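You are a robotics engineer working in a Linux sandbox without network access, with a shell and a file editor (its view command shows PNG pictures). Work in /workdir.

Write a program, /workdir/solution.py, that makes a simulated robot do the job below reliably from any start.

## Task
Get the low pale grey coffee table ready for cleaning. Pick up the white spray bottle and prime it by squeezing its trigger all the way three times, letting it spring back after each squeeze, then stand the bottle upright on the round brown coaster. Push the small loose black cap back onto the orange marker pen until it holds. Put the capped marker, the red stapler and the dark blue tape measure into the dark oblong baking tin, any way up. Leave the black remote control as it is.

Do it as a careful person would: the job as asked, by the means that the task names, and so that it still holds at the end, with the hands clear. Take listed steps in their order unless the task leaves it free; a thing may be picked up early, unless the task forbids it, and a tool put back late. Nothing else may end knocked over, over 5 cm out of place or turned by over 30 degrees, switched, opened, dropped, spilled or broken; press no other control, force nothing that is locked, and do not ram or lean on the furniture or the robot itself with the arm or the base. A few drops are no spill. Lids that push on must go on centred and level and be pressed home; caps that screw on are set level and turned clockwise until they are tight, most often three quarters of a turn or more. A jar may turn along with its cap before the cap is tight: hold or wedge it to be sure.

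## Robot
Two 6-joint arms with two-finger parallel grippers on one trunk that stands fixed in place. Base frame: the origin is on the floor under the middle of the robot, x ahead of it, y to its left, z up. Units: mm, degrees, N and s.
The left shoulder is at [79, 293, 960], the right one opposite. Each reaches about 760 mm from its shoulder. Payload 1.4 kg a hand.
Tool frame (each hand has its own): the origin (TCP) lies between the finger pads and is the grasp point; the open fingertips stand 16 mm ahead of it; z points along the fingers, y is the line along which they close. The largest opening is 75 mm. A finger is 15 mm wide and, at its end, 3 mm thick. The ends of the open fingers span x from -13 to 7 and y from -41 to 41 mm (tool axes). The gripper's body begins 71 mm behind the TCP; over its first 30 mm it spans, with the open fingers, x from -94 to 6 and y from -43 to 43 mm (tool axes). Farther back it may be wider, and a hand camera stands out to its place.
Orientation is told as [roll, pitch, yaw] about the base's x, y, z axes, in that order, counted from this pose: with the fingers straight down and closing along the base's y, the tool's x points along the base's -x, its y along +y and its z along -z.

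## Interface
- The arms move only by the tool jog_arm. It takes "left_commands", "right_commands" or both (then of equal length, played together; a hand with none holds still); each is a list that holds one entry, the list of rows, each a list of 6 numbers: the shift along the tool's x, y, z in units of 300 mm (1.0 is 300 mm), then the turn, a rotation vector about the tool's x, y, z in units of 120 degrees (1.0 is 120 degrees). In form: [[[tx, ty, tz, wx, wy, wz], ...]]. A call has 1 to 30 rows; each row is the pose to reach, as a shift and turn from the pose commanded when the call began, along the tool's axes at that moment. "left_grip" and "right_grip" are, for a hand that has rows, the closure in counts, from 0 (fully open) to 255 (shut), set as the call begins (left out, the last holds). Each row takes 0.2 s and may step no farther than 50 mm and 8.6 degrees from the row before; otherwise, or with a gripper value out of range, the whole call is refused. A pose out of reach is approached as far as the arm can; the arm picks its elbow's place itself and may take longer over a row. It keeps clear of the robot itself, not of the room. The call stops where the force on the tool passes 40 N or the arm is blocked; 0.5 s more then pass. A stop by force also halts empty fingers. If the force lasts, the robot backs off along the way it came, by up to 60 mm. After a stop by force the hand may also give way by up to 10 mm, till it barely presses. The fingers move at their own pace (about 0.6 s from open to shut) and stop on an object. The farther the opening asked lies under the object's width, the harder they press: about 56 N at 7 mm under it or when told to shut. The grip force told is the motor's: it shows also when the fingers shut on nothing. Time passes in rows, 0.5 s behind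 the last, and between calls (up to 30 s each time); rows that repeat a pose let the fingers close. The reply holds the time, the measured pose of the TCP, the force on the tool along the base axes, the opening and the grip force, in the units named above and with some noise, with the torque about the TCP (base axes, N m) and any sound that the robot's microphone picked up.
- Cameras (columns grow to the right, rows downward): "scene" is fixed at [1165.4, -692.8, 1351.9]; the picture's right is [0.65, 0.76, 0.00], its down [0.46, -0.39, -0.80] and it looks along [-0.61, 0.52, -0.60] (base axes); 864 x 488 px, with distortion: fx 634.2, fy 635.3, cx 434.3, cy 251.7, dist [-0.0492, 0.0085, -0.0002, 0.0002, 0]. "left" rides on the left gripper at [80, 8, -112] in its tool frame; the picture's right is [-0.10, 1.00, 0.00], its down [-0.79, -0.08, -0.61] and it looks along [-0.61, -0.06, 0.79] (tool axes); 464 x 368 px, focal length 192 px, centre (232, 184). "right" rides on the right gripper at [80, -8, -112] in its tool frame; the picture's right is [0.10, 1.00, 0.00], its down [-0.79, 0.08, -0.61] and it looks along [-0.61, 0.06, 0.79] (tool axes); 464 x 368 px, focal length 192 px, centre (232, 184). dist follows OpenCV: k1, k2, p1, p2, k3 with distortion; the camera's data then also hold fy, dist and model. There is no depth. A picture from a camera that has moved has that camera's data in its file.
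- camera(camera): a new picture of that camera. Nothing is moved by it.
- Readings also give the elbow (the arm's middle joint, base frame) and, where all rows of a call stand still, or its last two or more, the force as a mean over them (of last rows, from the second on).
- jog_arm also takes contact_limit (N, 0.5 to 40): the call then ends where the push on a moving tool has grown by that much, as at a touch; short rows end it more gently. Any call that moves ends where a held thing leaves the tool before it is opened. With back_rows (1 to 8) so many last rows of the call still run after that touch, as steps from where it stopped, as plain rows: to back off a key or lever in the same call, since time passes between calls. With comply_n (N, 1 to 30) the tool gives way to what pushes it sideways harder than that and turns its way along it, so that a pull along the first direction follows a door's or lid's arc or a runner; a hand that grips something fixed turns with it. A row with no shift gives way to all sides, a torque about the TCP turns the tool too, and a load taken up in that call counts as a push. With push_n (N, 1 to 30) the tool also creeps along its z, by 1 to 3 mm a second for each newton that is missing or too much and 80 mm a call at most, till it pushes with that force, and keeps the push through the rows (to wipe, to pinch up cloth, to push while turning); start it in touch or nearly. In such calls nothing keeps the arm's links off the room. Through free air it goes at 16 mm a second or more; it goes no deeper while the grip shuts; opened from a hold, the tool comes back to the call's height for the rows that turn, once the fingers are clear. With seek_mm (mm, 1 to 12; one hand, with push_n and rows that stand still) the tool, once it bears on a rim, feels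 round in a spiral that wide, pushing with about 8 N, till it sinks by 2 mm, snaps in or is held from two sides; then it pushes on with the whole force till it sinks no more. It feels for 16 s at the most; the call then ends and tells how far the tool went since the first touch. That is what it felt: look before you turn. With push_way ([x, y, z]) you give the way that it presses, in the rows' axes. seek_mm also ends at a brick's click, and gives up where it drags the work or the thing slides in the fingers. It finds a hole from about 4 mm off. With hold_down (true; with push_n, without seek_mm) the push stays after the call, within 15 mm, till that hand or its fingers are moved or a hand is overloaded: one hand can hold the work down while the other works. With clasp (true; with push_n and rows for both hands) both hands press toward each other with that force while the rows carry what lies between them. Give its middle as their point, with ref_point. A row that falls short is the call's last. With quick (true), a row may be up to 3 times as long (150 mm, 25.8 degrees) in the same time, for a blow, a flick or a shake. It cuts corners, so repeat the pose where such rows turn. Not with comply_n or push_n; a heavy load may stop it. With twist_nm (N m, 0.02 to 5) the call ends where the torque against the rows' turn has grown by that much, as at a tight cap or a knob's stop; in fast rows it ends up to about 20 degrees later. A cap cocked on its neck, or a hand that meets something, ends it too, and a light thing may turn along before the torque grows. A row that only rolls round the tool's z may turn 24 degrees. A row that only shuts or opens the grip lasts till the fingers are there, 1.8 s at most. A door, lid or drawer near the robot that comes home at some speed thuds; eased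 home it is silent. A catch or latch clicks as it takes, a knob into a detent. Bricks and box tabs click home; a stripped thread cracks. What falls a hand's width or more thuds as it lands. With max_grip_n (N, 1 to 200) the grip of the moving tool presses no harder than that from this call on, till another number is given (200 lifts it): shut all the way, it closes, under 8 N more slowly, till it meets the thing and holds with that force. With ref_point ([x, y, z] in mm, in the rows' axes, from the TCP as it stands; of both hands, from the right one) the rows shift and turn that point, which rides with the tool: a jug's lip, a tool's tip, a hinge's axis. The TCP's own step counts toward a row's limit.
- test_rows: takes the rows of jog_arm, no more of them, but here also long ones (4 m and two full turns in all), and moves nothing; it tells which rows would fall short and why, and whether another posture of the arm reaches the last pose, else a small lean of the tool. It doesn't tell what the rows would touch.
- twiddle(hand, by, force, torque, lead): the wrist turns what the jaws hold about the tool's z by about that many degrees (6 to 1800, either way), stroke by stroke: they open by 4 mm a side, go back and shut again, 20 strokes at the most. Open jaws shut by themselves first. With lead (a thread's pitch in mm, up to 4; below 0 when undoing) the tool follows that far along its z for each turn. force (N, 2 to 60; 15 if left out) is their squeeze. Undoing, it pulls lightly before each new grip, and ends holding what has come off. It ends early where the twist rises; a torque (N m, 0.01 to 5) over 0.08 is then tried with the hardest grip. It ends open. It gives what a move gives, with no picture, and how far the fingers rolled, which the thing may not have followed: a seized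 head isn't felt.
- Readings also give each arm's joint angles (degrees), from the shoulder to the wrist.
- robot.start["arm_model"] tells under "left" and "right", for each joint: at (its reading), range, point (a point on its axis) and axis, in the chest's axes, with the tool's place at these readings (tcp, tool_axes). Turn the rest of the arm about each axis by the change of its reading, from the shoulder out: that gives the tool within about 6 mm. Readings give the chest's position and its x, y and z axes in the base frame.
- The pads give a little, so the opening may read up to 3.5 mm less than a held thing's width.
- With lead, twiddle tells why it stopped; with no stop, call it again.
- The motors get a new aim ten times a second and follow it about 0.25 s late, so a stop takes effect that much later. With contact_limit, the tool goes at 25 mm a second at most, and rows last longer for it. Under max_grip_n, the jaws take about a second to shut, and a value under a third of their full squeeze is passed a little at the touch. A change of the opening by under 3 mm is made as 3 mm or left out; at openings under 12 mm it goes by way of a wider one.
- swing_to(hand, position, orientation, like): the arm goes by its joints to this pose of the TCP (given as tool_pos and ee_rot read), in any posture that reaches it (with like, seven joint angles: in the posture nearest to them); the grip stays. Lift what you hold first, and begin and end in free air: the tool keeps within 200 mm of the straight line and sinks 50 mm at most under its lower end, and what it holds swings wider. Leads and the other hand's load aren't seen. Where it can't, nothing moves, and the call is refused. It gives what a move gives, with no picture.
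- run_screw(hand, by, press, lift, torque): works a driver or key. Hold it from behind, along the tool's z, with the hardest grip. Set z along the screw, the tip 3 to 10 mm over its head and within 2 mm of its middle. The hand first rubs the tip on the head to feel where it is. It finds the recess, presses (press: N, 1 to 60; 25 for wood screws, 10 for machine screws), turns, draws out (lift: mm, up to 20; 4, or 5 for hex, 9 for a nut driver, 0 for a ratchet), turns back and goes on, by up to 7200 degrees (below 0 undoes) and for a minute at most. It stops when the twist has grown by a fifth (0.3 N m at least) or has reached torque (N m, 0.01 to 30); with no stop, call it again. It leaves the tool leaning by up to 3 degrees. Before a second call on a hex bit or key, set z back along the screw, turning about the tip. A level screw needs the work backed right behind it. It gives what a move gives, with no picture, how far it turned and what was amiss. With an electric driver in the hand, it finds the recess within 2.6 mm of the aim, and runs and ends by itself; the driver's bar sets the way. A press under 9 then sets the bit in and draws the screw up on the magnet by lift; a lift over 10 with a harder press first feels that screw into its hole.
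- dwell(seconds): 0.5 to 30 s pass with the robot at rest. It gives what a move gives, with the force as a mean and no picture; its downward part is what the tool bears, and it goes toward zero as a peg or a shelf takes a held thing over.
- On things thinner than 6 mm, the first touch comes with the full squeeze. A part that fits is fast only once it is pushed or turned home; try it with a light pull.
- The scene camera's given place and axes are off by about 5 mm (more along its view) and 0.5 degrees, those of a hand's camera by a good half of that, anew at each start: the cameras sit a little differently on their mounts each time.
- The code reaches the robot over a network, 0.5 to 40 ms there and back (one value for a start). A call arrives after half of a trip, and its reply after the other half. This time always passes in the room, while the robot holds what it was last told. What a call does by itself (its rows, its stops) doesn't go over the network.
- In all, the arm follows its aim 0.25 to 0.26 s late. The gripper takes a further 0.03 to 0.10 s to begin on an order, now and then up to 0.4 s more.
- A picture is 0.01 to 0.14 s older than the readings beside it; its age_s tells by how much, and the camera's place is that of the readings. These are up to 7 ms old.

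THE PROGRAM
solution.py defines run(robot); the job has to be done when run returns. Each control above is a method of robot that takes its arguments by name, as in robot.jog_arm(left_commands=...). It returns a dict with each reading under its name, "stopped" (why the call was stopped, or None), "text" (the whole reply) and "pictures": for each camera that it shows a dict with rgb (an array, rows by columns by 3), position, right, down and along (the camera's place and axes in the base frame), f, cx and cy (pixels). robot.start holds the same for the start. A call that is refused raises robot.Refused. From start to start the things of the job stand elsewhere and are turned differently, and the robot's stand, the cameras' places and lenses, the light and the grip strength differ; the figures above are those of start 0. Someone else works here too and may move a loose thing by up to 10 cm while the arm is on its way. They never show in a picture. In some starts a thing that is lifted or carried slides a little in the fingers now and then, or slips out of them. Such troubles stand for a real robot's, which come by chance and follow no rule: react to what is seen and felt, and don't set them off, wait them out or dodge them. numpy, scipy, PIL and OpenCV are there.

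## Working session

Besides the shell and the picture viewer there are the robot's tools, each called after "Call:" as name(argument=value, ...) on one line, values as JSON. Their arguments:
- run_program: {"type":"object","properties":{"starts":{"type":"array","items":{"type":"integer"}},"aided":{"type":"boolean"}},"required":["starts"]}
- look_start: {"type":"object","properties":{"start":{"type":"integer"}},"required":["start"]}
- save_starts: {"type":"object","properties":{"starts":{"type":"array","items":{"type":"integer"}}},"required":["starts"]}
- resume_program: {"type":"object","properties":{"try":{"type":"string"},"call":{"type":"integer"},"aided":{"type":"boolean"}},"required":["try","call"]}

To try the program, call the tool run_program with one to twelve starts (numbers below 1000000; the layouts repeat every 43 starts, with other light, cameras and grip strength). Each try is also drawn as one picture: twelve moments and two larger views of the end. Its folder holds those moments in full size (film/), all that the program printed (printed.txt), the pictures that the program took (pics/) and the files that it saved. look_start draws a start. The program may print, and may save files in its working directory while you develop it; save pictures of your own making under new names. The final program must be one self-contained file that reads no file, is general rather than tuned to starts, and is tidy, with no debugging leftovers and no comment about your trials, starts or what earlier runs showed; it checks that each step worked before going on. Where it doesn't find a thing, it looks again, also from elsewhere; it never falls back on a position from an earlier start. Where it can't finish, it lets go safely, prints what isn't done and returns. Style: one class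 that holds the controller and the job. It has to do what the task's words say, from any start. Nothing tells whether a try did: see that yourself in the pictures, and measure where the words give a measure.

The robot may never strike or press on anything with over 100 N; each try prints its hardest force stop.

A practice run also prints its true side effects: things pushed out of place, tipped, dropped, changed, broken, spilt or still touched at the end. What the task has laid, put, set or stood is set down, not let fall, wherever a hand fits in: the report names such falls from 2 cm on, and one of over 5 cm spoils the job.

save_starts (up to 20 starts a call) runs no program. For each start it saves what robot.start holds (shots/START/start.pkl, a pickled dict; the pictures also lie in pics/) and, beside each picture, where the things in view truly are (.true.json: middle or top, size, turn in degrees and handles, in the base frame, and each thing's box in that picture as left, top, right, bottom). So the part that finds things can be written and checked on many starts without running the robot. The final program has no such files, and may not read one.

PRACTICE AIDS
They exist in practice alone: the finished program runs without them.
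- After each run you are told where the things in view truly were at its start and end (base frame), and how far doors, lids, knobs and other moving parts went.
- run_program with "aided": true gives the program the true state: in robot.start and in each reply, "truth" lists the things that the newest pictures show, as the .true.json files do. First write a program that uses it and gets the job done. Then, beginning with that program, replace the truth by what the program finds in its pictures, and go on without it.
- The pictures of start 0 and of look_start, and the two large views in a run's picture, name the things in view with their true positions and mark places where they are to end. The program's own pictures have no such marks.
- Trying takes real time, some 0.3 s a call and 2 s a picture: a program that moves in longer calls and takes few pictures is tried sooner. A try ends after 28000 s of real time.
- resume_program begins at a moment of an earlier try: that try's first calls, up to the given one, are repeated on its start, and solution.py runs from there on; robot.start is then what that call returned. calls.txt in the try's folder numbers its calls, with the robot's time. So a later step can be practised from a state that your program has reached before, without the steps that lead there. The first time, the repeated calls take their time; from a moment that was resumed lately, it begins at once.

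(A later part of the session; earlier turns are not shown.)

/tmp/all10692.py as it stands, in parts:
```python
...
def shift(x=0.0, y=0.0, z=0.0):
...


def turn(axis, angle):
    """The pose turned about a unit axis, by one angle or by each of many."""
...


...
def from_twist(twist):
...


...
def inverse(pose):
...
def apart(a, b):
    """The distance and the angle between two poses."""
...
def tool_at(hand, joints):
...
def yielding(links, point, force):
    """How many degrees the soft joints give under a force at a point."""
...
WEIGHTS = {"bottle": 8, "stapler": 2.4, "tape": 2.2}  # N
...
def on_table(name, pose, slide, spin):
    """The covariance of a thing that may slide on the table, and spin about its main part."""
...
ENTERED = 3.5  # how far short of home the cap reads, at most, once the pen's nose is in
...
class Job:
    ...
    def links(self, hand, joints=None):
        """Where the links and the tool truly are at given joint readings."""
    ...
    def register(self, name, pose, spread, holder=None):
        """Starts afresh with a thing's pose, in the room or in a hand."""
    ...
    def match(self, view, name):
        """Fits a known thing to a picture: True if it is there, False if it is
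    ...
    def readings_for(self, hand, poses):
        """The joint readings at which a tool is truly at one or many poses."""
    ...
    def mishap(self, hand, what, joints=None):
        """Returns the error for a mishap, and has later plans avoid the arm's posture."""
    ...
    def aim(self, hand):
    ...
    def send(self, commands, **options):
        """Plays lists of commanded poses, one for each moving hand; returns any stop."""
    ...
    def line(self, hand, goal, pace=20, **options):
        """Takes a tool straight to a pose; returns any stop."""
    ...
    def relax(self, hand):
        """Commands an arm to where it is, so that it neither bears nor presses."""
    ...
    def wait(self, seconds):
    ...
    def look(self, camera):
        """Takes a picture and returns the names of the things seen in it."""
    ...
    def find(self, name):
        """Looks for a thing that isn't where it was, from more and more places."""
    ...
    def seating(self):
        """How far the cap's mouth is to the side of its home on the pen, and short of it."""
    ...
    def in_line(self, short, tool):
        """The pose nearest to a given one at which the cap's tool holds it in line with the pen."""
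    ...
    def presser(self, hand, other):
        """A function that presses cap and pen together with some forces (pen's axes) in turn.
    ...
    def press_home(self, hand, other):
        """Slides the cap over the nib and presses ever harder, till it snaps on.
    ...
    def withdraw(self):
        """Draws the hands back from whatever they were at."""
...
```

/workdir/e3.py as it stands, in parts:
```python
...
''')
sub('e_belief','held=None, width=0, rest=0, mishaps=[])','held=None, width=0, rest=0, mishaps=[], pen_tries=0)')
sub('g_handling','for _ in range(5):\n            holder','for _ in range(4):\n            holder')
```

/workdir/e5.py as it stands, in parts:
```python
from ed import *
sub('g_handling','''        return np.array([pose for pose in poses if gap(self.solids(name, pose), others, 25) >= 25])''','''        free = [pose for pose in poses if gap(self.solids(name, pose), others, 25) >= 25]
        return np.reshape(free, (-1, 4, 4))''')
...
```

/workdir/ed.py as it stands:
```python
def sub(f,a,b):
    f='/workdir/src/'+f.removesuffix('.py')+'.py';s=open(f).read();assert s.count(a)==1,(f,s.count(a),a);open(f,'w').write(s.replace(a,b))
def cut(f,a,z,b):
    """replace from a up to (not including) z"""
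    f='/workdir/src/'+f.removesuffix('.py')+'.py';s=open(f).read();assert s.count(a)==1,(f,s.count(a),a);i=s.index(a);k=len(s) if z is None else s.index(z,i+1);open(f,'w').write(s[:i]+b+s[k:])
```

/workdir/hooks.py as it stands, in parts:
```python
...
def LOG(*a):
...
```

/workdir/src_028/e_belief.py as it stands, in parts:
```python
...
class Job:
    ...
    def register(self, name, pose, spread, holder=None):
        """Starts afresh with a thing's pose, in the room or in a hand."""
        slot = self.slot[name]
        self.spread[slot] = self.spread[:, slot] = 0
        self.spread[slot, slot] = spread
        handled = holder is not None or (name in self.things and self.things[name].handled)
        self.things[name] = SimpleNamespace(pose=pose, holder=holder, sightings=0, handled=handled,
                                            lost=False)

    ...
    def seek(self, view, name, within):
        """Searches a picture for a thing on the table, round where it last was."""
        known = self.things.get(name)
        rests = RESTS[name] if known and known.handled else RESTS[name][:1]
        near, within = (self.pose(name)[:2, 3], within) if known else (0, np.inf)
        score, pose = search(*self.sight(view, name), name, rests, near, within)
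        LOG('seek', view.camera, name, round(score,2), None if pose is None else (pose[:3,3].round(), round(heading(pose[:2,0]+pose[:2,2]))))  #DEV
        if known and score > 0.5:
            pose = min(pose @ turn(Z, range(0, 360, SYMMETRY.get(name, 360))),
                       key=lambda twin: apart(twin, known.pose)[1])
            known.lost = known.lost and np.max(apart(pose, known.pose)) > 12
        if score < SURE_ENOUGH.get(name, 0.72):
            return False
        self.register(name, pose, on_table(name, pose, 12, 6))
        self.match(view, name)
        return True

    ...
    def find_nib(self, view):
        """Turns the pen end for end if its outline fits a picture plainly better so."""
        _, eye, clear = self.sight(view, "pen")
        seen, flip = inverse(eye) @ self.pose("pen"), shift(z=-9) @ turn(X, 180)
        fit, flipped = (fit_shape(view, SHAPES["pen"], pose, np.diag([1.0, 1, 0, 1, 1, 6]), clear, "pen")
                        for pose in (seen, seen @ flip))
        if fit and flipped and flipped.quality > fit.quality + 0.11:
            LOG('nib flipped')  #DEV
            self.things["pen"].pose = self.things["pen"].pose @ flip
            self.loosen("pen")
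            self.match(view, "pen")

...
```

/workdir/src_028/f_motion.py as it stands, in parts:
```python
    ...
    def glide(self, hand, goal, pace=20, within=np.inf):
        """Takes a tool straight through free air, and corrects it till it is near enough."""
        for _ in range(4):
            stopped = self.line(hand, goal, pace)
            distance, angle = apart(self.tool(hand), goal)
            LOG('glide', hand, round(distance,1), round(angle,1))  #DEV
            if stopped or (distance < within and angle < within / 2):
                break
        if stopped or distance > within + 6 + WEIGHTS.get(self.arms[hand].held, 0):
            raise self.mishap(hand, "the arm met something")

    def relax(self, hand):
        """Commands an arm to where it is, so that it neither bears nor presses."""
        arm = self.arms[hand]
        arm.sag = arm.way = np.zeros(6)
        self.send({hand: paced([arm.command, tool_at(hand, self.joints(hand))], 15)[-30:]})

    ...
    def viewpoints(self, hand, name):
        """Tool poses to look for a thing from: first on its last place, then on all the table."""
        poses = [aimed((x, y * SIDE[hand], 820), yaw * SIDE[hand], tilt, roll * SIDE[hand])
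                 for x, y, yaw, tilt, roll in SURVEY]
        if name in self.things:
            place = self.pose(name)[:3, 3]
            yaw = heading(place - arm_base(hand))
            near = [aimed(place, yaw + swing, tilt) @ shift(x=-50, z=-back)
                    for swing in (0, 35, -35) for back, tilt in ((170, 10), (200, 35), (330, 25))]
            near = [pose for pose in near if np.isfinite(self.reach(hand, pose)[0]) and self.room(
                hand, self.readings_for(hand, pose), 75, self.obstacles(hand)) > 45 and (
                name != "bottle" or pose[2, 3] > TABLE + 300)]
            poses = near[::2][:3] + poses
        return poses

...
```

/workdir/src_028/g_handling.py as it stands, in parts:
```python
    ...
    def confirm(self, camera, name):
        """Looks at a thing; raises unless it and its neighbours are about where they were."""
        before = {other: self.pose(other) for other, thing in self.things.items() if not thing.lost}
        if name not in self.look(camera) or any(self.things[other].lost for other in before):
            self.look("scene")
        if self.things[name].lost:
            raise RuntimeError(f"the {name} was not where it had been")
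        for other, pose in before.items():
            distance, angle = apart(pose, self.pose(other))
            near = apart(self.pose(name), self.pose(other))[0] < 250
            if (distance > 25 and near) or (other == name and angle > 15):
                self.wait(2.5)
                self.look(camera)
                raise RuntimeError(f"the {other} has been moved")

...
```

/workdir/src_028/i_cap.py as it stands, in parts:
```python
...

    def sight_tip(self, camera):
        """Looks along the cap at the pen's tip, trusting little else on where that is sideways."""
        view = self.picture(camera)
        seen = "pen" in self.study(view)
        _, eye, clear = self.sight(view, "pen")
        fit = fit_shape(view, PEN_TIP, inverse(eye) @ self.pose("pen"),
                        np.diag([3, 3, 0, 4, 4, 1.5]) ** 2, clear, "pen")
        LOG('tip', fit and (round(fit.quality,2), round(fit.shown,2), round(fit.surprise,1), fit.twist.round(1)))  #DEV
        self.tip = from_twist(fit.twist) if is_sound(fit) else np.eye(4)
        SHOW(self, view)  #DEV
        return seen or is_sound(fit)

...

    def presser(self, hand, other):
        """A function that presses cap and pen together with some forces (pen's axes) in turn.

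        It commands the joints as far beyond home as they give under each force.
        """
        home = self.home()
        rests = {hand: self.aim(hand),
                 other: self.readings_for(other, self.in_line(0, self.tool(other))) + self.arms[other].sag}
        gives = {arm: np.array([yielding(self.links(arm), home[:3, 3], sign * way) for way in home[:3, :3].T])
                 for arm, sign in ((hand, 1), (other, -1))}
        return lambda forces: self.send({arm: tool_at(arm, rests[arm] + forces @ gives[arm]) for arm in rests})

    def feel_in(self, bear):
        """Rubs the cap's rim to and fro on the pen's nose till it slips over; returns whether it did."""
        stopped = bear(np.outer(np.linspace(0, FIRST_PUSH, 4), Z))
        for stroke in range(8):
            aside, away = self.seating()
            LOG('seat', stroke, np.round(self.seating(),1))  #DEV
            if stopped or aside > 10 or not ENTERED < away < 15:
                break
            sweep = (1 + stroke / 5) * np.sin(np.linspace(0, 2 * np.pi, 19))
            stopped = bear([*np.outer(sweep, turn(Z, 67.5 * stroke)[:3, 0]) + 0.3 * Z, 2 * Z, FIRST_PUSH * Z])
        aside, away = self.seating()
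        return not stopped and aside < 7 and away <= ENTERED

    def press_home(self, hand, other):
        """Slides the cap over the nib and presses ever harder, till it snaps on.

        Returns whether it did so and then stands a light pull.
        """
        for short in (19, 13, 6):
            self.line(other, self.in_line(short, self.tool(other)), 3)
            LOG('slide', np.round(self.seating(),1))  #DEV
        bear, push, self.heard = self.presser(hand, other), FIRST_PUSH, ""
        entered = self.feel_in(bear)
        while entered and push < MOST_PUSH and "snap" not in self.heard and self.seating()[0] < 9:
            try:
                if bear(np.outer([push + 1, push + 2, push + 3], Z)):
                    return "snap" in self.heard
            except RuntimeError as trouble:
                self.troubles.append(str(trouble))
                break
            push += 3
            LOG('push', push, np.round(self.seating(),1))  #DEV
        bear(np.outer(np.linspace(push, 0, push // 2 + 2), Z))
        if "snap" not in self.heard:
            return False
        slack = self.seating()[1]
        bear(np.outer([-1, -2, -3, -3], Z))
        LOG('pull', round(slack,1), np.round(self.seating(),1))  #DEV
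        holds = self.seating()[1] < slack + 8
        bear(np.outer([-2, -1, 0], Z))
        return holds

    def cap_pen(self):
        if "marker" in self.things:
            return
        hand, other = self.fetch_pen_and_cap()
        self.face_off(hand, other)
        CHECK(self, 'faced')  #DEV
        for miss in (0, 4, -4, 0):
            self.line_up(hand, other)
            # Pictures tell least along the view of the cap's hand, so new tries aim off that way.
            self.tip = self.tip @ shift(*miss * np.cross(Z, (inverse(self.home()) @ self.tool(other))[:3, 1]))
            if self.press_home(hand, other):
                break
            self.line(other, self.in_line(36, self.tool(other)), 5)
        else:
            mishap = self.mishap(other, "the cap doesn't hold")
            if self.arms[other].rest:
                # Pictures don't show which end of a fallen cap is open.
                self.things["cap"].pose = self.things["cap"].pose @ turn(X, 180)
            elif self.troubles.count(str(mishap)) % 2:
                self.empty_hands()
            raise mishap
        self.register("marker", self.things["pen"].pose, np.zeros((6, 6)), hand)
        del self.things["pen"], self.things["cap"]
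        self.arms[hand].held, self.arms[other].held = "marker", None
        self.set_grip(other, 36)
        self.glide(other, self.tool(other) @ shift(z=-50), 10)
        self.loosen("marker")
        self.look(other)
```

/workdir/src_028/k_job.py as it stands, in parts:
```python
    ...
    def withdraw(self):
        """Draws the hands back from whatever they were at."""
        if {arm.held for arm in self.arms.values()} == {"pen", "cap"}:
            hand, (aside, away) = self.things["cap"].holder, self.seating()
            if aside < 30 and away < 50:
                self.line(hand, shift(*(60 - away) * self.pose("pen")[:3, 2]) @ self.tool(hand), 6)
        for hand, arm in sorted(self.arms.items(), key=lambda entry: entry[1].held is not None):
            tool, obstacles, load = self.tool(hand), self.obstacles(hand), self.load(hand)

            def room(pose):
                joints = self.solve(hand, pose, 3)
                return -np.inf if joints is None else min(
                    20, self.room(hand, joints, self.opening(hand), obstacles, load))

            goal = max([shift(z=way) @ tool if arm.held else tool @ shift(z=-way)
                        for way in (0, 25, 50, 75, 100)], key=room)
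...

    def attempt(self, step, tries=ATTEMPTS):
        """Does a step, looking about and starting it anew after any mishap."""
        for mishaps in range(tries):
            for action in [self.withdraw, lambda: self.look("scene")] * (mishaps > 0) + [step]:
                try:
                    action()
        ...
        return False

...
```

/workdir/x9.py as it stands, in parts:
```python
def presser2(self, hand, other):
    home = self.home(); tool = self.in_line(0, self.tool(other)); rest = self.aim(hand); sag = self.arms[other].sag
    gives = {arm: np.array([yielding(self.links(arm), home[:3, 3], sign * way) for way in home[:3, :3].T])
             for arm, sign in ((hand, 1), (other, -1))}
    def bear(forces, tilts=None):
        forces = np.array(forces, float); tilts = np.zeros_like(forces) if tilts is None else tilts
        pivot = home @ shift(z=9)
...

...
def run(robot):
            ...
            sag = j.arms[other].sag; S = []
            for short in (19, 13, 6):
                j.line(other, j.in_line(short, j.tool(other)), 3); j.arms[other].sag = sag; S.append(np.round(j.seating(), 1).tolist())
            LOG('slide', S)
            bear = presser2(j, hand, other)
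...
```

```bash
cd /workdir; cat > e1.py <<'EOF'
from ed import *
cut('i_cap','    def presser(self, hand, other):','    def press_home(self, hand, other):','''    def presser(self, hand, other):
        """A function that presses cap and pen together with some forces in turn, and
        leans the cap by some angles meanwhile (both in the pen's axes).

        It commands the joints as far beyond home as they give under each force.
        """
        home, tool, rest, sag = self.home(), self.in_line(0, self.tool(other)), self.aim(hand), self.arms[other].sag
        gives = {arm: np.array([yielding(self.links(arm), home[:3, 3], sign * way) for way in home[:3, :3].T])
                 for arm, sign in ((hand, 1), (other, -1))}
        rim = home @ shift(z=9)

        def bear(forces, leans=(0 * Z,)):
            tools = np.array([rim @ from_twist(np.r_[lean, 0 * Z]) @ inverse(rim) @ tool for lean in leans])
            rests = {hand: rest, other: self.readings_for(other, tools) + sag}
            return self.send({arm: tool_at(arm, rests[arm] + forces @ gives[arm]) for arm in rests})

        return bear

    def feel_in(self, bear):
        """Leans the cap and draws its rim across the pen's nose, one way after
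        another, till it slips over; returns whether it did."""
        stopped, rows = bear(np.outer(np.linspace(0, 1.5, 4), Z)), range(1, 21)
        side = np.interp(rows, [0, 4, 6, 12, 16, 19], [0, -2, -2, 2, 2, 0])
        lean = np.interp(rows, [0, 5, 12, 17], [0, 6, 6, 0])
        push = np.interp(rows, [0, 2, 12, 17], [1, 0, 0.3, 2.5])
        for stroke in range(7):
            aside, away = self.seating()
            LOG('seat', stroke, np.round(self.seating(),1))  #DEV
            if stopped or aside > 9 or away > 21:
                return False
            if away <= ENTERED + stroke / 2:
                return aside < 7
            way = turn(Z, 137 * stroke)[:3, 0]
            stopped = stroke == 6 or bear(np.outer(side, way) + np.outer(push, Z), np.outer(lean, np.cross(Z, way)))
        return False

''')
sub('i_cap','''        for short in (19, 13, 6):
            self.line(other, self.in_line(short, self.tool(other)), 3)
''','''        sag = self.arms[other].sag
        for short in (19, 13, 6):
            self.line(other, self.in_line(short, self.tool(other)), 3)
            self.arms[other].sag = sag
''')
EOF
python e1.py; sed -n '/def press_home/,/def cap_pen/p' src/i_cap*; cat src/h_bottle*
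```

```text
    def press_home(self, hand, other):
        """Slides the cap over the nib and presses ever harder, till it snaps on.

        Returns whether it did so and then stands a light pull.
        """
        sag = self.arms[other].sag
        for short in (19, 13, 6):
            self.line(other, self.in_line(short, self.tool(other)), 3)
            self.arms[other].sag = sag
            LOG('slide', np.round(self.seating(),1))  #DEV
        bear, push, self.heard = self.presser(hand, other), FIRST_PUSH, ""
        entered = self.feel_in(bear)
        while entered and push < MOST_PUSH and "snap" not in self.heard and self.seating()[0] < 9:
            try:
                if bear(np.outer([push + 1, push + 2, push + 3], Z)):
                    return "snap" in self.heard
            except RuntimeError as trouble:
                self.troubles.append(str(trouble))
                break
            push += 3
            LOG('push', push, np.round(self.seating(),1))  #DEV
        bear(np.outer(np.linspace(push, 0, push // 2 + 2), Z))
        if "snap" not in self.heard:
            return False
        slack = self.seating()[1]
        bear(np.outer([-1, -2, -3, -3], Z))
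        LOG('pull', round(slack,1), np.round(self.seating(),1))  #DEV
        holds = self.seating()[1] < slack + 8
        bear(np.outer([-2, -1, 0], Z))
        return holds

    def cap_pen(self):
    # The bottle: one hand holds its head, the other pinches trigger and collar.

    def on_coaster(self, hand, grip, most):
        """The cost and the pose of standing the bottle on the coaster."""
        return self.lays(hand, grip, "bottle", 0, self.pose("coaster") @ shift(z=6) @ YAWS, most, "coaster")

    def raising(self, hand, grip, most):
        """The cost and the arm's path of raising the fallen bottle by its neck. The foot
        slides on the table, which bears most of the weight, and may swing round."""
        pose, obstacles = self.pose("bottle"), most and self.obstacles("bottle", "coaster", *SIDE)
        ahead, lifts = unit(pose[:3, 2] * [1, 1, 0]), np.linspace(0, 90, 19)
        foot, load, options = shift(*pose[:2, 3], TABLE), self.solids("bottle", inverse(grip.pose)), []
        for drag, swing in itertools.product((60, 120, 180), range(-180, 181, 20)):
            poses = foot @ turn(Z, swing * ramp(lifts, 25, 90)) @ turn(np.cross(ahead, Z), lifts)
            poses[:, :3, 3] += np.outer(lifts / 90, drag * ahead) + np.outer(ramp(lifts, 70, 90), 12 * Z)
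            path = self.readings_for(hand, poses @ inverse(foot) @ pose @ grip.pose)
            options.append((3 * strain(hand, path).mean() + abs(swing) / 90 + drag / 200, path))

        def judge(path):
            return max(0 if self.room(hand, path[i], grip.width, obstacles, load if i > 8 else (), 16) > 3
                       else np.inf for i in range(3, 19, 3))

        return cheapest(options, judge, most, 1)[:2]

    def right_bottle(self):
        """Finds the bottle and the coaster, and raises the bottle if it has fallen over."""
        self.locate("bottle", "coaster")
        if self.things["bottle"].holder or not way_of_resting("bottle", self.pose("bottle")):
            return
        cost, hand, grip = self.best_take("bottle", lambda *way: self.raising(*way)[0])
        LOG('raise', round(cost,2))  #DEV
        if cost == np.inf:
            self.clear_beside("bottle")
            raise RuntimeError("the fallen bottle is hard to get at")
        self.park(OTHER[hand])
        self.grasp("bottle", hand, grip)
        cost, path = self.raising(hand, self.hold(hand), 40)
        if cost == np.inf or self.drive(hand, path, 8):
            self.release(hand)
            raise self.mishap(hand, "the bottle can't be raised")
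        self.arms[hand].rest = 0
        self.check_load(hand)

    def squeezer(self):
        """A function that finds, for a hand and its grip, the best way to work the trigger:
        the cost, the bottle's pose, and the other hand's pose in the bottle's axes."""
        obstacles, here = self.obstacles("bottle", *SIDE), self.pose("bottle")[:3, 3]
        places = [place for place in box(range(330, 640, 30), range(-210, 211, 30), (TABLE + 30, TABLE + 60, TABLE + 105))
                  if gap([solid(None, ring(0, 56) + place, ring(270, 56) + place)], obstacles) > 25]
        poses = np.concatenate([shift(*place) @ YAWS for place in places] * len(PINCHES))
        pinches = np.repeat(PINCHES, len(poses) // len(PINCHES), axis=0)
        costs = np.linalg.norm((poses[:, :3, 3] - here) * [1, 1, 3], axis=1) / 300
        costs = {hand: costs + self.outlying(poses[:, :2, 3]) / 40 + self.reach(OTHER[hand], poses @ pinches)
                 for hand in SIDE}

        def best(hand, grip, most):
            def judge(pose, pinch):
                other, joints = OTHER[hand], self.readings_for(hand, pose @ grip.pose)
                leeway = min(self.leeway({hand: joints, other: self.readings_for(other, near)})
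                             for near in (pose @ pinch, pose @ pinch @ shift(z=-STAND_OFF)))
                if leeway < 8:
                    return np.inf
                holder = arm_shape(self.links(hand, joints), grip.width)
                return (2 * ramp(leeway, 28, 8) + self.crowding(hand, pose @ grip.pose, grip.width, obstacles)
                        + self.crowding(other, pose @ pinch, 75, obstacles + holder))

            some = np.flatnonzero(costs[hand] < np.inf)
            sums = costs[hand][some] + self.reach(hand, poses[some] @ grip.pose)
            return cheapest([(sums[i], poses[some[i]], pinches[some[i]])
                             for i in np.argsort(sums)[:1 + 8 * most]], judge, 8 * most, most // 5 + 1)

        return best

    def squeeze(self, hand, pinch, force):
        """Pinches the trigger once and lets it spring back; returns whether it went all the way."""
        self.loosen("bottle")
        self.confirm(hand, "bottle")
        self.glide(hand, self.pose("bottle") @ pinch, 8, 2)
        self.heard = ""
        self.set_grip(hand, 0, force)
        self.wait(0.8)
        home = "click" in self.heard or SQUEEZED - 7 < self.opening(hand) < SQUEEZED
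        LOG('squeezed', self.opening(hand), home)  #DEV
        self.squeezes += home
        self.set_grip(hand, 75)
        self.wait(0.8)
        return home

    def prime_bottle(self):
        if self.squeezes >= 3:
            return
        self.right_bottle()
        squeezer = self.squeezer()
        hand = self.fetch("bottle", lambda hand, grip, most: np.inf if grip.pose[2, 3] < 235 else (
            squeezer(hand, grip, most)[0] / 2 + min(self.on_coaster(hand, grip, most)[0], 5)))
        other, (cost, pose, pinch) = OTHER[hand], self.squeezer()(hand, self.hold(hand), 80)
        LOG('squeeze plan', round(cost,2), pose is not None and pose[:3,3])  #DEV
        if cost == np.inf:
            raise RuntimeError("no place to work the trigger")
        self.park(other)
        self.set_grip(other, 75)
        self.move(hand, pose @ self.hold(hand).pose)
        self.check_load(hand)
        self.glide(hand, pose @ self.hold(hand).pose, 10, 5)
        self.move(other, self.pose("bottle") @ pinch @ shift(z=-STAND_OFF))
        self.confirm(other, "bottle")
        self.glide(other, self.pose("bottle") @ pinch @ shift(z=-35), 8, 2)
        while self.squeezes < 3:
            if not (self.squeeze(other, pinch, PINCH_FORCE) or self.squeeze(other, pinch, 200)):
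                raise self.mishap(other, "the trigger doesn't go all the way")
        self.glide(other, self.tool(other) @ shift(z=-STAND_OFF), 12)

    def bottle_stands(self):
        """Whether the bottle stands free, upright and on the middle of the coaster."""
        x, y = (inverse(self.pose("coaster")) @ self.pose("bottle"))[:2, 3]
        return not self.things["bottle"].holder and np.hypot(x, y) < 18 and self.pose("bottle")[2, 2] > 0.99

    def stand_bottle(self):
        self.right_bottle()
        if not self.bottle_stands():
            hand = self.fetch("bottle", lambda *way: self.on_coaster(*way)[0])
            self.park(OTHER[hand])
            self.check_load(hand)
            cost, pose = self.on_coaster(hand, self.hold(hand), 60)
            if cost == np.inf:
                raise RuntimeError("the coaster is out of reach")
            self.lay(hand, inverse(self.pose("coaster")) @ pose, "coaster")
            self.confirm(hand, "bottle")
        if not self.bottle_stands():
            raise RuntimeError("the bottle isn't on the coaster")
```

```bash
cd /workdir; cat > e1.py <<'EOF'
from ed import *
cut('i_cap','        for stroke in range(7):','    def press_home(self, hand, other):','''        for stroke in range(7):
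            if stroke:
                way = turn(Z, 137 * stroke)[:3, 0]
                stopped = bear(np.outer(side, way) + np.outer(push, Z), np.outer(lean, np.cross(Z, way)))
            aside, away = self.seating()
            LOG('seat', stroke, np.round(self.seating(),1))  #DEV
            if stopped or aside > 9 or away > 21:
                break
            if away <= ENTERED + stroke / 2:
                return aside < 7
        return False

''')
sub('i_cap','''            self.line(other, self.in_line(36, self.tool(other)), 5)
        else:''','''            self.draw_cap_back(36)
        else:''')
sub('i_cap','''    def sight_tip(self, camera):''','''    def draw_cap_back(self, short):
        """Takes the cap along the pen's axis till its mouth is so far short of home."""
        hand, way = self.things["cap"].holder, (short - self.seating()[1]) * self.pose("pen")[:3, 2]
        self.line(hand, shift(*way) @ self.tool(hand), 5)

    def sight_tip(self, camera):''')
sub('k_job','''            hand, (aside, away) = self.things["cap"].holder, self.seating()
            if aside < 30 and away < 50:
                self.line(hand, shift(*(60 - away) * self.pose("pen")[:3, 2]) @ self.tool(hand), 6)
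''','''            aside, away = self.seating()
            if aside < 30 and away < 50:
                self.draw_cap_back(60)
''')
sub('k_job','''        for mishaps in range(tries):
            for action in [self.withdraw, lambda: self.look("scene")] * (mishaps > 0) + [step]:
''','''        for mishaps in range(tries):
            for action in [self.withdraw, self.look_about] * (mishaps > 0) + [step]:
''')
sub('k_job','''    def attempt(self, step''','''    def look_about(self):
        """Finds out anew where things are. One that is sought in vain is not sought again unless needed."""
        self.look("scene")
        for name, thing in list(self.things.items()):
            if thing.lost and not thing.sought:
                self.find(name)

    def attempt(self, step''')
sub('f_motion','''        if name in self.things:
            self.wait(1.5)
        self.withdraw()''','''        if name in self.things:
            self.things[name].sought = True
            self.wait(1.5)
        self.withdraw()''')
sub('e_belief','''        handled = holder is not None or (name in self.things and self.things[name].handled)
        self.things[name] = SimpleNamespace(pose=pose, holder=holder, sightings=0, handled=handled,
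                                            lost=False)''','''        thing = self.things.setdefault(name, SimpleNamespace(handled=False, lead=0))
        thing.pose, thing.holder, thing.handled = pose, holder, thing.handled or holder is not None
        thing.sightings, thing.lost, thing.sought = 0, False, False''')
sub('e_belief','''        self.register(name, pose, on_table(name, pose, 12, 6))
        self.match(view, name)''','''        self.register(name, pose, on_table(name, pose, 12, 6))
        self.things[name].lead = 0
        self.match(view, name)''')
sub('e_belief','''its outline fits a picture plainly better so."""''','''its outline has fitted the last pictures plainly better so."""''')
sub('e_belief','''        if fit and flipped and flipped.quality > fit.quality + 0.11:
            LOG('nib flipped')  #DEV
            self.things["pen"].pose = self.things["pen"].pose @ flip
''','''        pen = self.things["pen"]
        if fit and flipped:
            pen.lead = min(pen.lead + fit.quality - flipped.quality, 0.35)
            LOG('nib', round(fit.quality - flipped.quality, 2), round(pen.lead, 2))  #DEV
        if pen.lead < -0.11:
            LOG('nib flipped')  #DEV
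            pen.pose, pen.lead = pen.pose @ flip, -pen.lead
''')
sub('g_handling','''        if self.things[name].lost:
            raise RuntimeError(f"the {name} was not where it had been")
        for other, pose in before.items():
            distance, angle = apart(pose, self.pose(other))
            near = apart(self.pose(name), self.pose(other))[0] < 250
            if (distance > 25 and near) or (other == name and angle > 15):
''','''        for other, pose in {name: self.pose(name), **before}.items():
            distance, angle = apart(pose, self.pose(other))
            near = apart(self.pose(name), self.pose(other))[0] < 250
            if self.things[other].lost and near:
                raise RuntimeError(f"the {other} was not where it had been")
            if (distance > 25 and near) or (other == name and angle > 15):
''')
cut('f_motion','        for _ in range(4):\n            stopped = self.line(hand, goal, pace)','    def relax(self','''        allowed = within + WEIGHTS.get(self.arms[hand].held, 0)
        for _ in range(4):
            stopped = self.line(hand, goal, pace)
            distance, angle = apart(self.tool(hand), goal)
            LOG('glide', hand, round(distance,1), round(angle,1))  #DEV
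            if stopped or distance > allowed + 12 or (distance < within and angle < within / 2):
                break
        if stopped or distance > allowed + 6:
            raise self.mishap(hand, "the arm met something")

''')
EOF
python e1.py; grep -n "things\[.*\] = \|known\b" src/* | head -20; grep -n "WEIGHTS =" src/*; cat t_fall.py; cat src/cc_grips*
```

```text
src/d_vision.py:148:    or if it is too small for how roughly its place is known.
src/d_vision.py:176:            # The seventh unknown is how much blur widens the whole outline.
src/e_belief.py:106:        """How a body that rides on a hand moves with each unknown."""
src/e_belief.py:147:        """The pixels where nothing else that is known gets in the way of a thing."""
src/e_belief.py:174:        """Fits a known thing to a picture: True if it is there, False if it is
src/e_belief.py:202:        known = self.things.get(name)
src/e_belief.py:203:        rests = RESTS[name] if known and known.handled else RESTS[name][:1]
src/e_belief.py:204:        near, within = (self.pose(name)[:2, 3], within) if known else (0, np.inf)
src/e_belief.py:207:        if known and score > 0.5:
src/e_belief.py:209:                       key=lambda twin: apart(twin, known.pose)[1])
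src/e_belief.py:210:            known.lost = known.lost and np.max(apart(pose, known.pose)) > 12
src/f_motion.py:357:            if score > 0.62 and all(np.max(apart(pose, known)) > 8 for known in poses):
src/f_motion.py:410:        """Finds those of the named things whose place isn't known."""
src/g_handling.py:27:        obstacles, known = self.obstacles(name, *SIDE, *without), {}
src/g_handling.py:31:            if key not in known:
src/g_handling.py:32:                known[key] = purpose(hand, grip, most)
src/g_handling.py:33:            return known[key]
src/c_shapes.py:116:WEIGHTS = {"bottle": 8, "stapler": 2.4, "tape": 2.2}  # N
from off import *
def fallen(n,r):
    j=world(n)
    for _ in range(200):
        rest=r.integers(1,3);w=r.random();foot=j0(j,w)+r.normal(0,25,2)
        p=shift(*foot)@turn(Z,r.uniform(0,360))@RESTS['bottle'][rest]
        if gap(j.solids('bottle',p),j.obstacles('bottle','coaster','pen','cap',*SIDE))>0 and j.outlying(carry(p,[[0,0,130]])[:,:2])[0]<60: break
    j.register('bottle',p,on_table('bottle',p,1,1));return j
def j0(j,w): return (1-w)*j.pose('bottle')[:2,3]+w*np.array([400,0])
if __name__=='__main__':
  print([(round(g.pose[2,3]),round(float(np.degrees(np.arcsin(-g.pose[2,2])))),round(g.pose[2,0]),round(g.opening)) for g in grips('bottle',1) if g.opening>57])
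  r=np.random.default_rng(0);R=[]
  for n in list(range(30))*2:
    j=fallen(n,r);p=j.pose('bottle');c,h,g=j.best_take('bottle',lambda *w:j.raising(*w)[0]);c2=j.best_take('bottle',any_grip)[0]
    R.append(c<np.inf)
    if c==np.inf: print(n,carry(p,190*Z)[:2].round(),round(heading(p[:2,2])),'any',round(c2,1),end=' | ')
  print('\n',np.mean(R))
# A grip has a tool's pose in a thing's axes, as it holds and as it comes in. If
# it comes in askew, the closing fingers turn the thing. One that isn't firm only
# serves to bring a thing nearer. For each way that a thing rests, PADS tells
# where the pads go (x, y, height), the hand's headings, the width and a cost.

Grip = namedtuple("Grip", "pose entry width opening cost firm")
ALONG, ROUND = (0, 180), range(0, 360, 15)
PADS = {
    ("bottle", 0): [((x, 0, 254 - x / 7), ALONG, 25, abs(x) / 30) for x in (-14, 0, 14)]
    + [((2, 0, z), ROUND, 29.5, 1.5) for z in (187, 194)],
    ("stapler", 0): [((x, 0, 44 - x / 7), ALONG, 35.5, abs(x) / 40) for x in (-25, 0, 25)],
    ("tape", 0): [((x, 0, z), ALONG, 31, abs(x) / 25 + (z - 44) / 15)
                  for x, z in ((0, 44), (-14, 44), (14, 44), (0, 55))],
    ("pen", 0): [((x, 0, 7), ALONG, 13.6, abs(x) / 100) for x in (-46, -35, -22, -10, 20)],
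    ("marker", 0): [((x, 0, 7), ALONG, 13.6, abs(x) / 100) for x in (-40, -20, 0, 20)],
    ("cap", 0): [((0, 0, 25), ROUND, 14, 0), ((0, 0, 29), ROUND, 14, 1.5)],
    ("cap", 1): [((0, 0, 7), ALONG, 14, 0)],
}
# A stapler on its side is taken at the hinge, where the fingers can't work it.
for _rest, _side in ((1, -1), (2, 1)):
    PADS["bottle", _rest] = [((2, 190 * _side, 29), (90, 270), 29.5, 0)]
    PADS["stapler", _rest] = [((57, 22 * _side, 20), ALONG, 44, 0)]
    PADS["tape", _rest] = [((0, 33.6 * _side, height), ALONG, 66.5, 0) for height in (20, 28)]
YAWS = turn(Z, range(0, 360, 10))
TILTS = (-30, -20, -10, 0, 10, 20, 30, 39, 46, 52, 57, 62, 68, 76, 85)
# The ways to come in: how far askew, how far leaning to a side, the spare
# opening, and how far the fingers stay short. The crooked ones are for long reaches.
ENTRIES = [(0, 0, 28, 0), (0, 0, 18, 0), (0, 0, 11, 0), (0, 0, 24, 9)]
CROOKED = {"bottle": [(18, 0, 36, 0)],
           "stapler": [(15, 0, 33, 0), (30, 0, 40, 0), (0, 26, 30, 6), (0, 38, 30, 6)],
           "tape": [(15, 0, 33, 0), (30, 0, 44, 6)],
           "pen": [(20, 0, 38, 0), (40, 0, 50, 0)], "marker": [(20, 0, 38, 0)],
           "cap": [(0, 0, 24, 12.5)]}


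def lowest(shape):
    return min(part.points[:, 2].min() for part in shape)


def hand_shape(pose, opening):
    return placed(pose, ARM[6] + fingers(opening))


@functools.cache
def grips(name, rest):
    """The grips on a thing that rests in a given way."""
    resting, found = RESTS[name][rest], []
    thing = placed(resting, SHAPES[name])
    entries = ENTRIES + sorted({(side * askew, side * lean, spare, short) for side in (1, -1)
                                for askew, lean, spare, short in CROOKED[name] if rest == 0})
    for (x, y, height), yaws, width, cost in PADS[name, rest]:
        for yaw, tilt, (askew, lean, spare, short) in itertools.product(yaws, TILTS, entries):
            if short and height < 20:
                continue
            pose = aimed((x, y, TABLE + height + abs(lean) / 13), yaw, tilt)
            pose = spun(pose, lean, turn(Z, yaw)[:3, 0]) @ shift(z=-short)
            pose[2, 3] += max(0, TABLE + 1.5 - lowest(placed(pose, FINGER)))
            entry, opening = spun(pose, askew), min(width + spare, 75)
            hands = [hand_shape(entry @ shift(z=-back), opening) for back in (0, 25)]
            hands.append(hand_shape(pose, width + 8))
            if (lowest(hands[0][:4]) > TABLE + 6 and lowest(hands[0]) > TABLE + 1
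                    and all(gap(hand, thing, 2) > 1.5 for hand in hands)):
                awkward = ((tilt / 60) ** 2 + max(0, 28 - spare) / 14
                           + (abs(askew) + abs(lean)) / 10 + short / 4)
                found.append(Grip(inverse(resting) @ pose, inverse(resting) @ entry, width, opening,
                                  cost + awkward, not lean and abs(askew) < 25 and short < 10))
    return found


# The hand that works the trigger comes from either side, with its camera up.

PINCHES = [aimed((-13, 0, 208), yaw, tilt, 180) @ shift(z=-4) for yaw in (90, -90) for tilt in (75, 88)]
SQUEEZED = 51  # the opening with the trigger home, at the most
PINCH_FORCE = 35  # N

# Where the things go in the tin (x, y, yaw), so that all three have room.

SLOTS = {"marker": (-24, -24, 0), "stapler": (-24, 13, 0), "tape": (78, 0, 90)}


@functools.cache
def berths(name, corner):
    """The costs and poses of a thing in the tin's axes: in its slot, for one
    mirror image of the slots, or with none, anywhere on or just over the floor."""
    x, y, yaw = SLOTS[name]
    if corner:
        places = [(abs(nudge) / 20, x * corner[0], (y + nudge) * corner[1], 2) for nudge in (0, 7, -7)]
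        turns = (yaw, yaw + 180), (0, 10, -10, 20, -20), (0, 7, -7)
    else:
        places = [(z / 8, x, y, z) for x, y, z in box(range(-80, 81, 20), (-22, 0, 22), (2, 17))]
        turns = (0, 90, 180, 270), (0, 20, -20), (0,)
    found = []
    for rest, yaw, lean, dip in itertools.product(RESTS[name], *turns):
        pose = turn(Z, yaw) @ turn(X, lean) @ turn(Y, dip) @ rest
        points = np.vstack([part.points for part in placed(pose, SHAPES[name])])
        low, high = points.min(axis=0), points.max(axis=0)
        pose = shift(*-(low + high)[:2] / 2, -low[2]) @ pose
        found += [(cost + abs(lean) / 15 + abs(dip) / 7, shift(*place) @ pose) for cost, *place in places]
    return tuple(map(np.array, zip(*found)))
```

```bash
cd /workdir; cat > e1.py <<'EOF'
from ed import *
sub('g_handling','''            if self.things[other].lost and near:
                raise RuntimeError(f"the {other} was not where it had been")
''','''            missing = f"the {other} was not where it had been"
            if self.things[other].lost and (other == name or (near and self.troubles.count(missing) < 2)):
                raise RuntimeError(missing)
''')
EOF
python e1.py; for d in runs/0*; do [ -f $d/log.txt ] && awk -v d=$d '$2=="take"{t=$1;n=$3} /slipped from/ && $2=="TROUBLE" {s=$0; sub(/.*fingers/,"",s); gsub(/[0-9,\[\]()'"'"']/,"",s); print d, $1, "after", $1-t, $4, s}' $d/log.txt; done | cut -c6-170
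```

```text
021_start0 910.4 after 5.9 stapler  <lambda>  stow  lay  move  drive  send  check_holds 
021_start0 941.5 after 5.7 stapler  <lambda>  stow  lay  move  drive  send  check_holds 
026_start13 66.3 after 7.7 bottle  prime_bottle  move  drive  send  check_holds 
026_start3 561.4 after 21.7 stapler  <lambda>  stow  fetch  ready  lay  glide  line  drive  send  check_holds 
028_start11 69.4 after 4.8 bottle  prime_bottle  fetch  take  glide  line  drive  send  check_holds 
028_start14 328.3 after 6 tape  <lambda>  stow  lay  move  drive  send  check_holds 
028_start17 64.5 after 6 bottle  prime_bottle  fetch  take  glide  line  drive  send  check_holds 
028_start9 147.4 after 5.7 pen  cap_pen  fetch_pen_and_cap  fetch  take  grasp  make_way  move  drive  send  check_holds 
```

```bash
cd /workdir; python build.py; cat t_job.py; cat off.py | head -120; sed -n '/^def paced/,/^def /p;/^def between/,/^def /p' src/*; sed -n 60,125p src/c_shapes.py
```

```text
2332 lines
from off import *
import sys,multiprocessing,io,contextlib
spy();G=Job.route.__closure__[0].cell_contents.__globals__
def one(a):
    n,seed=a;L=[];G['LOG']=globals()['LOG']=lambda *a:L.append(a);sys.modules['off'].LOG=G['LOG'];G['CHECK']=lambda *a:0;G['traceback']=__import__('traceback')
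    j=world(n);r=np.random.default_rng(seed*100+n)
    j.error[j.slot['trunk']]=r.normal(0,[.3,.4,1.5,7,7,3])+[0,-1.2,0,0,0,-5]
    for h in SIDE: j.error[j.slot[h,'offset']]=r.normal(0,[1.8,.7,1,2.3,1.6,2.8]);j.arms[h].command=tool_at(h,parked(h));j.arms[h].adrift=False
    j.robot=d=Dry(j);d.w=50;j.reply=dict(j.reply,text='',stopped=None)
    j.look=lambda c:set(j.things);j.check_load=lambda h:0;j.sight_tip=lambda c:True;y0=j.pose('pen')[1,3];fl=n in(3,13);j.field=ConvexHull([*(j.pose(k)[:2,3] for k in j.things),*box((360 if fl else j.pose('pen')[0,3]-130,560),(max(y0-230,-310),310),(0,))[:,:2]]).equations;j.survey=lambda:0
    take,sg=j.take,j.set_grip
    def take2(name,hand,grip): d.w=grip.width;take(name,hand,grip);d.w=50
    def sg2(hand,o,*a): sg(hand,o if o else d.w)
    j.take,j.set_grip=take2,sg2
    def ph(a,b): j.line(b,j.in_line(0,j.tool(b)));return True
    j.press_home=ph
    if PRE: PRE(j,r)
    t=time.time()
    with contextlib.redirect_stdout(io.StringIO()) as o: j.run()
    tk=' '.join(l[1][:3]+l[2][0].upper() for l in L if l[0]=='take');tr=list(dict.fromkeys(str(l[1])+'@'+'>'.join(f for f,_ in l[2][-4:]) for l in L if l[0]=='TROUBLE'))
    np_=[l for l in L if l[0]=='NOPATH'][:1]
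    return f"{n:2d} {time.time()-t:3.0f}s {tk} {'' if 'is done' in o.getvalue() else o.getvalue().splitlines()[-1][:90]} {tr[:3] or ''} {np_ or ''}"
PRE=None
if __name__=='__main__':
    os.chdir('/tmp');seed=int(sys.argv[1]);ns=list(map(int,sys.argv[2:])) or range(30)
    with multiprocessing.Pool(2) as p:
        for s in p.imap(one,[(n,seed) for n in ns]): print(s,flush=True)
from dev import *
class Fake:
    Refused=KeyError
    def __init__(s,n): s.start=pickle.load(open(f'/workdir/shots/{n}/start.pkl','rb'))
def setjoints(j,hand,q):
    s=-SIDE[hand];j.reply=dict(j.reply);j.reply[hand+'_joint angles']=[s*q[0],q[1],0,q[2],q[3],s*q[4]+90,s*q[5]]
def world(n):
    j=Job(Fake(n));T=true_poses(n)
    for k,p in T.items(): j.register(k,settled(k,p),on_table(k,p,1,1))
    for h in SIDE: setjoints(j,h,parked(h))
    j.field=ConvexHull([p[:2,3] for p in T.values()]).equations
    return j
def load(run,n):
    st,cam,raw=pickle.load(open(glob.glob(f'/workdir/runs/{run}*')[0]+'/ov/%03d.pkl'%n,'rb'));raw['rgb']=cv2.imdecode(raw['rgb'],1)
    j=Job.__new__(Job);j.__dict__.update(st);v=make_view(cam,raw);v.raw=raw;return j,v
def shots(run):
    d=glob.glob(f'/workdir/runs/{run}*')[0];S=[]
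    for r,c,raw in pickle.load(open(d+'/shots.pkl','rb')):
        v=make_view(c['camera'],raw);v.raw=raw;S.append((r,v))
    n=int(d.split('start')[-1]);return n,Job(Fake(n)),S
from sheet import sheet
class Halt(BaseException): pass
class Dry:
    """follows commands exactly; stops at a picture"""
    Refused=KeyError;n=0
    def __init__(s,j): s.j=j
    def test_rows(s,**k): return {'text':''}
    def camera(s,**k): raise Halt
    def dwell(s,**k): return s.j.reply
    def swing_to(s,**k): return s.j.reply
    def jog_arm(s,**k):
        j=s.j;old=j.reply
        for h in SIDE:
            if h+'_commands' in k:
                r=np.array(k[h+'_commands'][0][-1]);P=j.arms[h].command@from_twist(np.r_[r[3:]*120,r[:3]*300]);setjoints(j,h,joints_for(h,P)-friction(link_poses(h,joints_for(h,P)))*j.arms[h].way)
            if h+'_grip' in k: j.reply=dict(j.reply);j.reply[h+'_width']=max(75*(1-k[h+'_grip']/255),j.arms[h].width if j.arms[h].held else 0)
        new=dict(j.reply,stopped=None,text='');j.reply=old;return new
def dry(run,n):
    if isinstance(n,str): j=Job.__new__(Job);j.__dict__.update(pickle.load(open(glob.glob(f'/workdir/runs/{run}*')[0]+f'/{n}.state','rb')))
    else: j,v=load(run,n);j.study(v)
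    j.robot=Dry(j);return j
def explain(j,hand,q):
    L=j.links(hand,q);arm=arm_shape(L,j.opening(hand))[1:]+placed(L[6],j.load(hand))
    o={'trunk':TRUNK,'arm':arm_shape(j.links(OTHER[hand]),j.opening(OTHER[hand]))}|{n:j.solids(n) for n,t in j.things.items() if t.holder!=hand}
    return {k:round(gap(arm,p)) for k,p in o.items() if gap(arm,p)<60},'low',round(lowest(arm)-TABLE),'leeway',round(j.leeway({hand:q}))
def spy():
    old=Job.route
    def route(s,hand,goal,m):
        r=old(s,hand,goal,m)
        if not r and m<15: LOG("NOPATH",hand,s.joints(hand).round(),explain(s,hand,s.joints(hand)),goal.round(),explain(s,hand,goal))
        return r
    Job.route=route
def between(a, b, step):
    """The poses on the straight way from a to b, a step (mm) or less apart, a left out."""
    twist = to_twist(inverse(a) @ b)
    count = int(max(np.linalg.norm(twist[3:]), 5.5 * np.linalg.norm(twist[:3])) / step) + 1
    return [a @ from_twist(twist * (i + 1) / count) for i in range(count)]


def paced(poses, pace):
def paced(poses, pace):
    """A path of poses cut into steps of the given length, shorter at both ends."""
    run = np.cumsum([0] + [max(distance, 5.5 * angle) + 1e-6
                           for distance, angle in map(apart, poses, poses[1:])])
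    speeds = np.arange(np.ceil(run[-1] / pace) + 1)
    speeds = np.minimum(np.minimum(speeds, speeds[::-1]) + 0.5, 1)
    marks = np.interp(speeds.cumsum() * run[-1] / speeds.sum(), run, np.arange(len(run)))
    firsts = np.minimum(marks.astype(int), len(poses) - 2)
    return [poses[i] @ from_twist(to_twist(inverse(poses[i]) @ poses[i + 1]) * (mark - i))
            for i, mark in zip(firsts, marks)]


def lever(frame, body):
        a, b, bound = these[i], those[j], rough[i, j]
        for one, other in ((a, b), (b, a)):
            if bound < most:
                heights = (one.points @ other.planes[:, :3].T).min(axis=0) + other.planes[:, 3]
                bound = max(bound, heights.max())
        if -25 < bound < min(most, 14):
            bound = max(bound, parting(a, b))
        most = min(most, bound)
    return most


TABLE = 452
SHAPES = {
    "tin": [solid("dark", ring(0, 104.6, 44.7, 6), ring(67.5, 119.1, 58.6, 12)),
            solid("dark", ring(67.5, 125, 65.2, 17.6), ring(69.5, 125, 65.2, 17.6))],
    "coaster": [solid("brown", ring(0, 48), ring(6, 48))],
    "bottle": [
        solid("teal", ring(208.7, 16.1, x=2), ring(226, 16.1, x=2)),
        solid("teal", ring(226, 10.3, x=2), ring(239, 10.3, x=2)),
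        solid("teal", box((-55.5, -44.1), (-7.4, 7.4), (252.3, 266.9))),
        solid("teal", slab(6.4, (-37.7, 247), (-30.5, 245), (-44.1, 220.9), (-38.2, 220.9))),
        solid("teal", slab(6.4, (-44.1, 220.9), (-38.2, 220.9), (-41.4, 201.3), (-37.1, 201.3))),
        solid(None, slab(12.5, (-43, 249), (-43, 270), (24, 268), (34, 260), (38, 246),
                         (16, 238), (-10, 240))),
        solid(None, slab(12.5, (16, 238), (38, 246), (42, 232), (37, 226))),
        solid(None, ring(178, 13, x=2), ring(207, 13, x=2)),
        solid(None, ring(0, 54, 29, x=2), ring(100, 54, 29, x=2), ring(130, 41, 25, x=2),
              ring(178, 14, x=2))],
    "stapler": [
        solid("dark", ring(0, 74.3, 18.5, 11.9), ring(6.6, 74.3, 18.5, 11.9)),
        solid("red", slab(15.7, (-70.6, 46.1), (-70.2, 51), (69.4, 27.2), (69.5, 36.4)),
              slab(17.8, (-39.4, 44.2), (-39.2, 52.8), (21.1, 35.8), (19.7, 46.2)),
              slab(11.1, (-66.1, 56.4), (-30, 59), (10, 55.3), (45.4, 47.4), (65.1, 39.2))),
        solid(None, box((36, 66), (-14, 14), (8, 28))),
        solid(None, slab(9, (-70, 32), (-70, 45), (36, 20), (36, 32)))],
    "pen": [solid("orange", ring(-61.9, 6.8), ring(41.6, 6.8)),
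            solid("orange", ring(41.6, 4.85), ring(53.1, 4.85)),
            solid(None, ring(53.1, 1.8), ring(62, 1.5))],
    "tape": [solid("dark", slab(15, (-27.3, 0.6), (-35.7, 9.6), (-36.1, 32.3), (-31.1, 50.3),
                                (-18.1, 62.4), (0, 67.2), (16.6, 63.6), (28.3, 53),
                                (33.9, 30.6), (35.5, 1.3)))],
    "remote": [solid("dark", ring(1, 22.5, 85, 5), ring(17, 22.5, 85, 5))],
    "cap": [solid("dark", ring(-15.5, 7), ring(15.5, 7))],
}
MOUTH = 43.5  # where the cap's mouth sits on the pen
SHAPES["marker"] = [SHAPES["pen"][0], *placed(shift(z=MOUTH + 15.5), SHAPES["cap"])]
PEN_TIP = [solid("orange", ring(5, 6.8), ring(41.6, 6.8)), *SHAPES["pen"][1:],
           solid(None, ring(-61.9, 6.8), ring(5, 6.8))]
TIN_WALLS = ([solid(None, side * box((-105, 105), (43, 45), (0,)),
                    side * box((-125, 125), (57.5, 65.2), (69.5,)))
              for side in ([1, 1, 1], [1, -1, 1])]
             + [solid(None, side * box((103, 105), (-45, 45), (0,)),
                      side * box((118, 125), (-65, 65), (69.5,)))
                for side in ([1, 1, 1], [-1, 1, 1])])
# The tin's foot fades into its shadow, so only the edge of its mouth is fitted.
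EDGES = {"tin": [solid("dark", ring(69, 119, 59, 12), ring(69.5, 119, 59, 12))]}
WEIGHTS = {"bottle": 8, "stapler": 2.4, "tape": 2.2}  # N
SYMMETRY = {"tin": 180, "remote": 180, "coaster": 5}
ROUGHNESS = {"tin": 1.2, "tape": 1.0, "stapler": 0.8, "remote": 0.7, "pen": 0.25, "cap": 0.25,
             "marker": 0.25}

# The ways a thing can rest on the table, the usual one first.

UPRIGHT = shift(z=TABLE)
RESTS = {name: [UPRIGHT] for name in SHAPES}
RESTS["pen"] = RESTS["marker"] = [shift(z=TABLE + 6.8) @ turn(Y, 90)]
```

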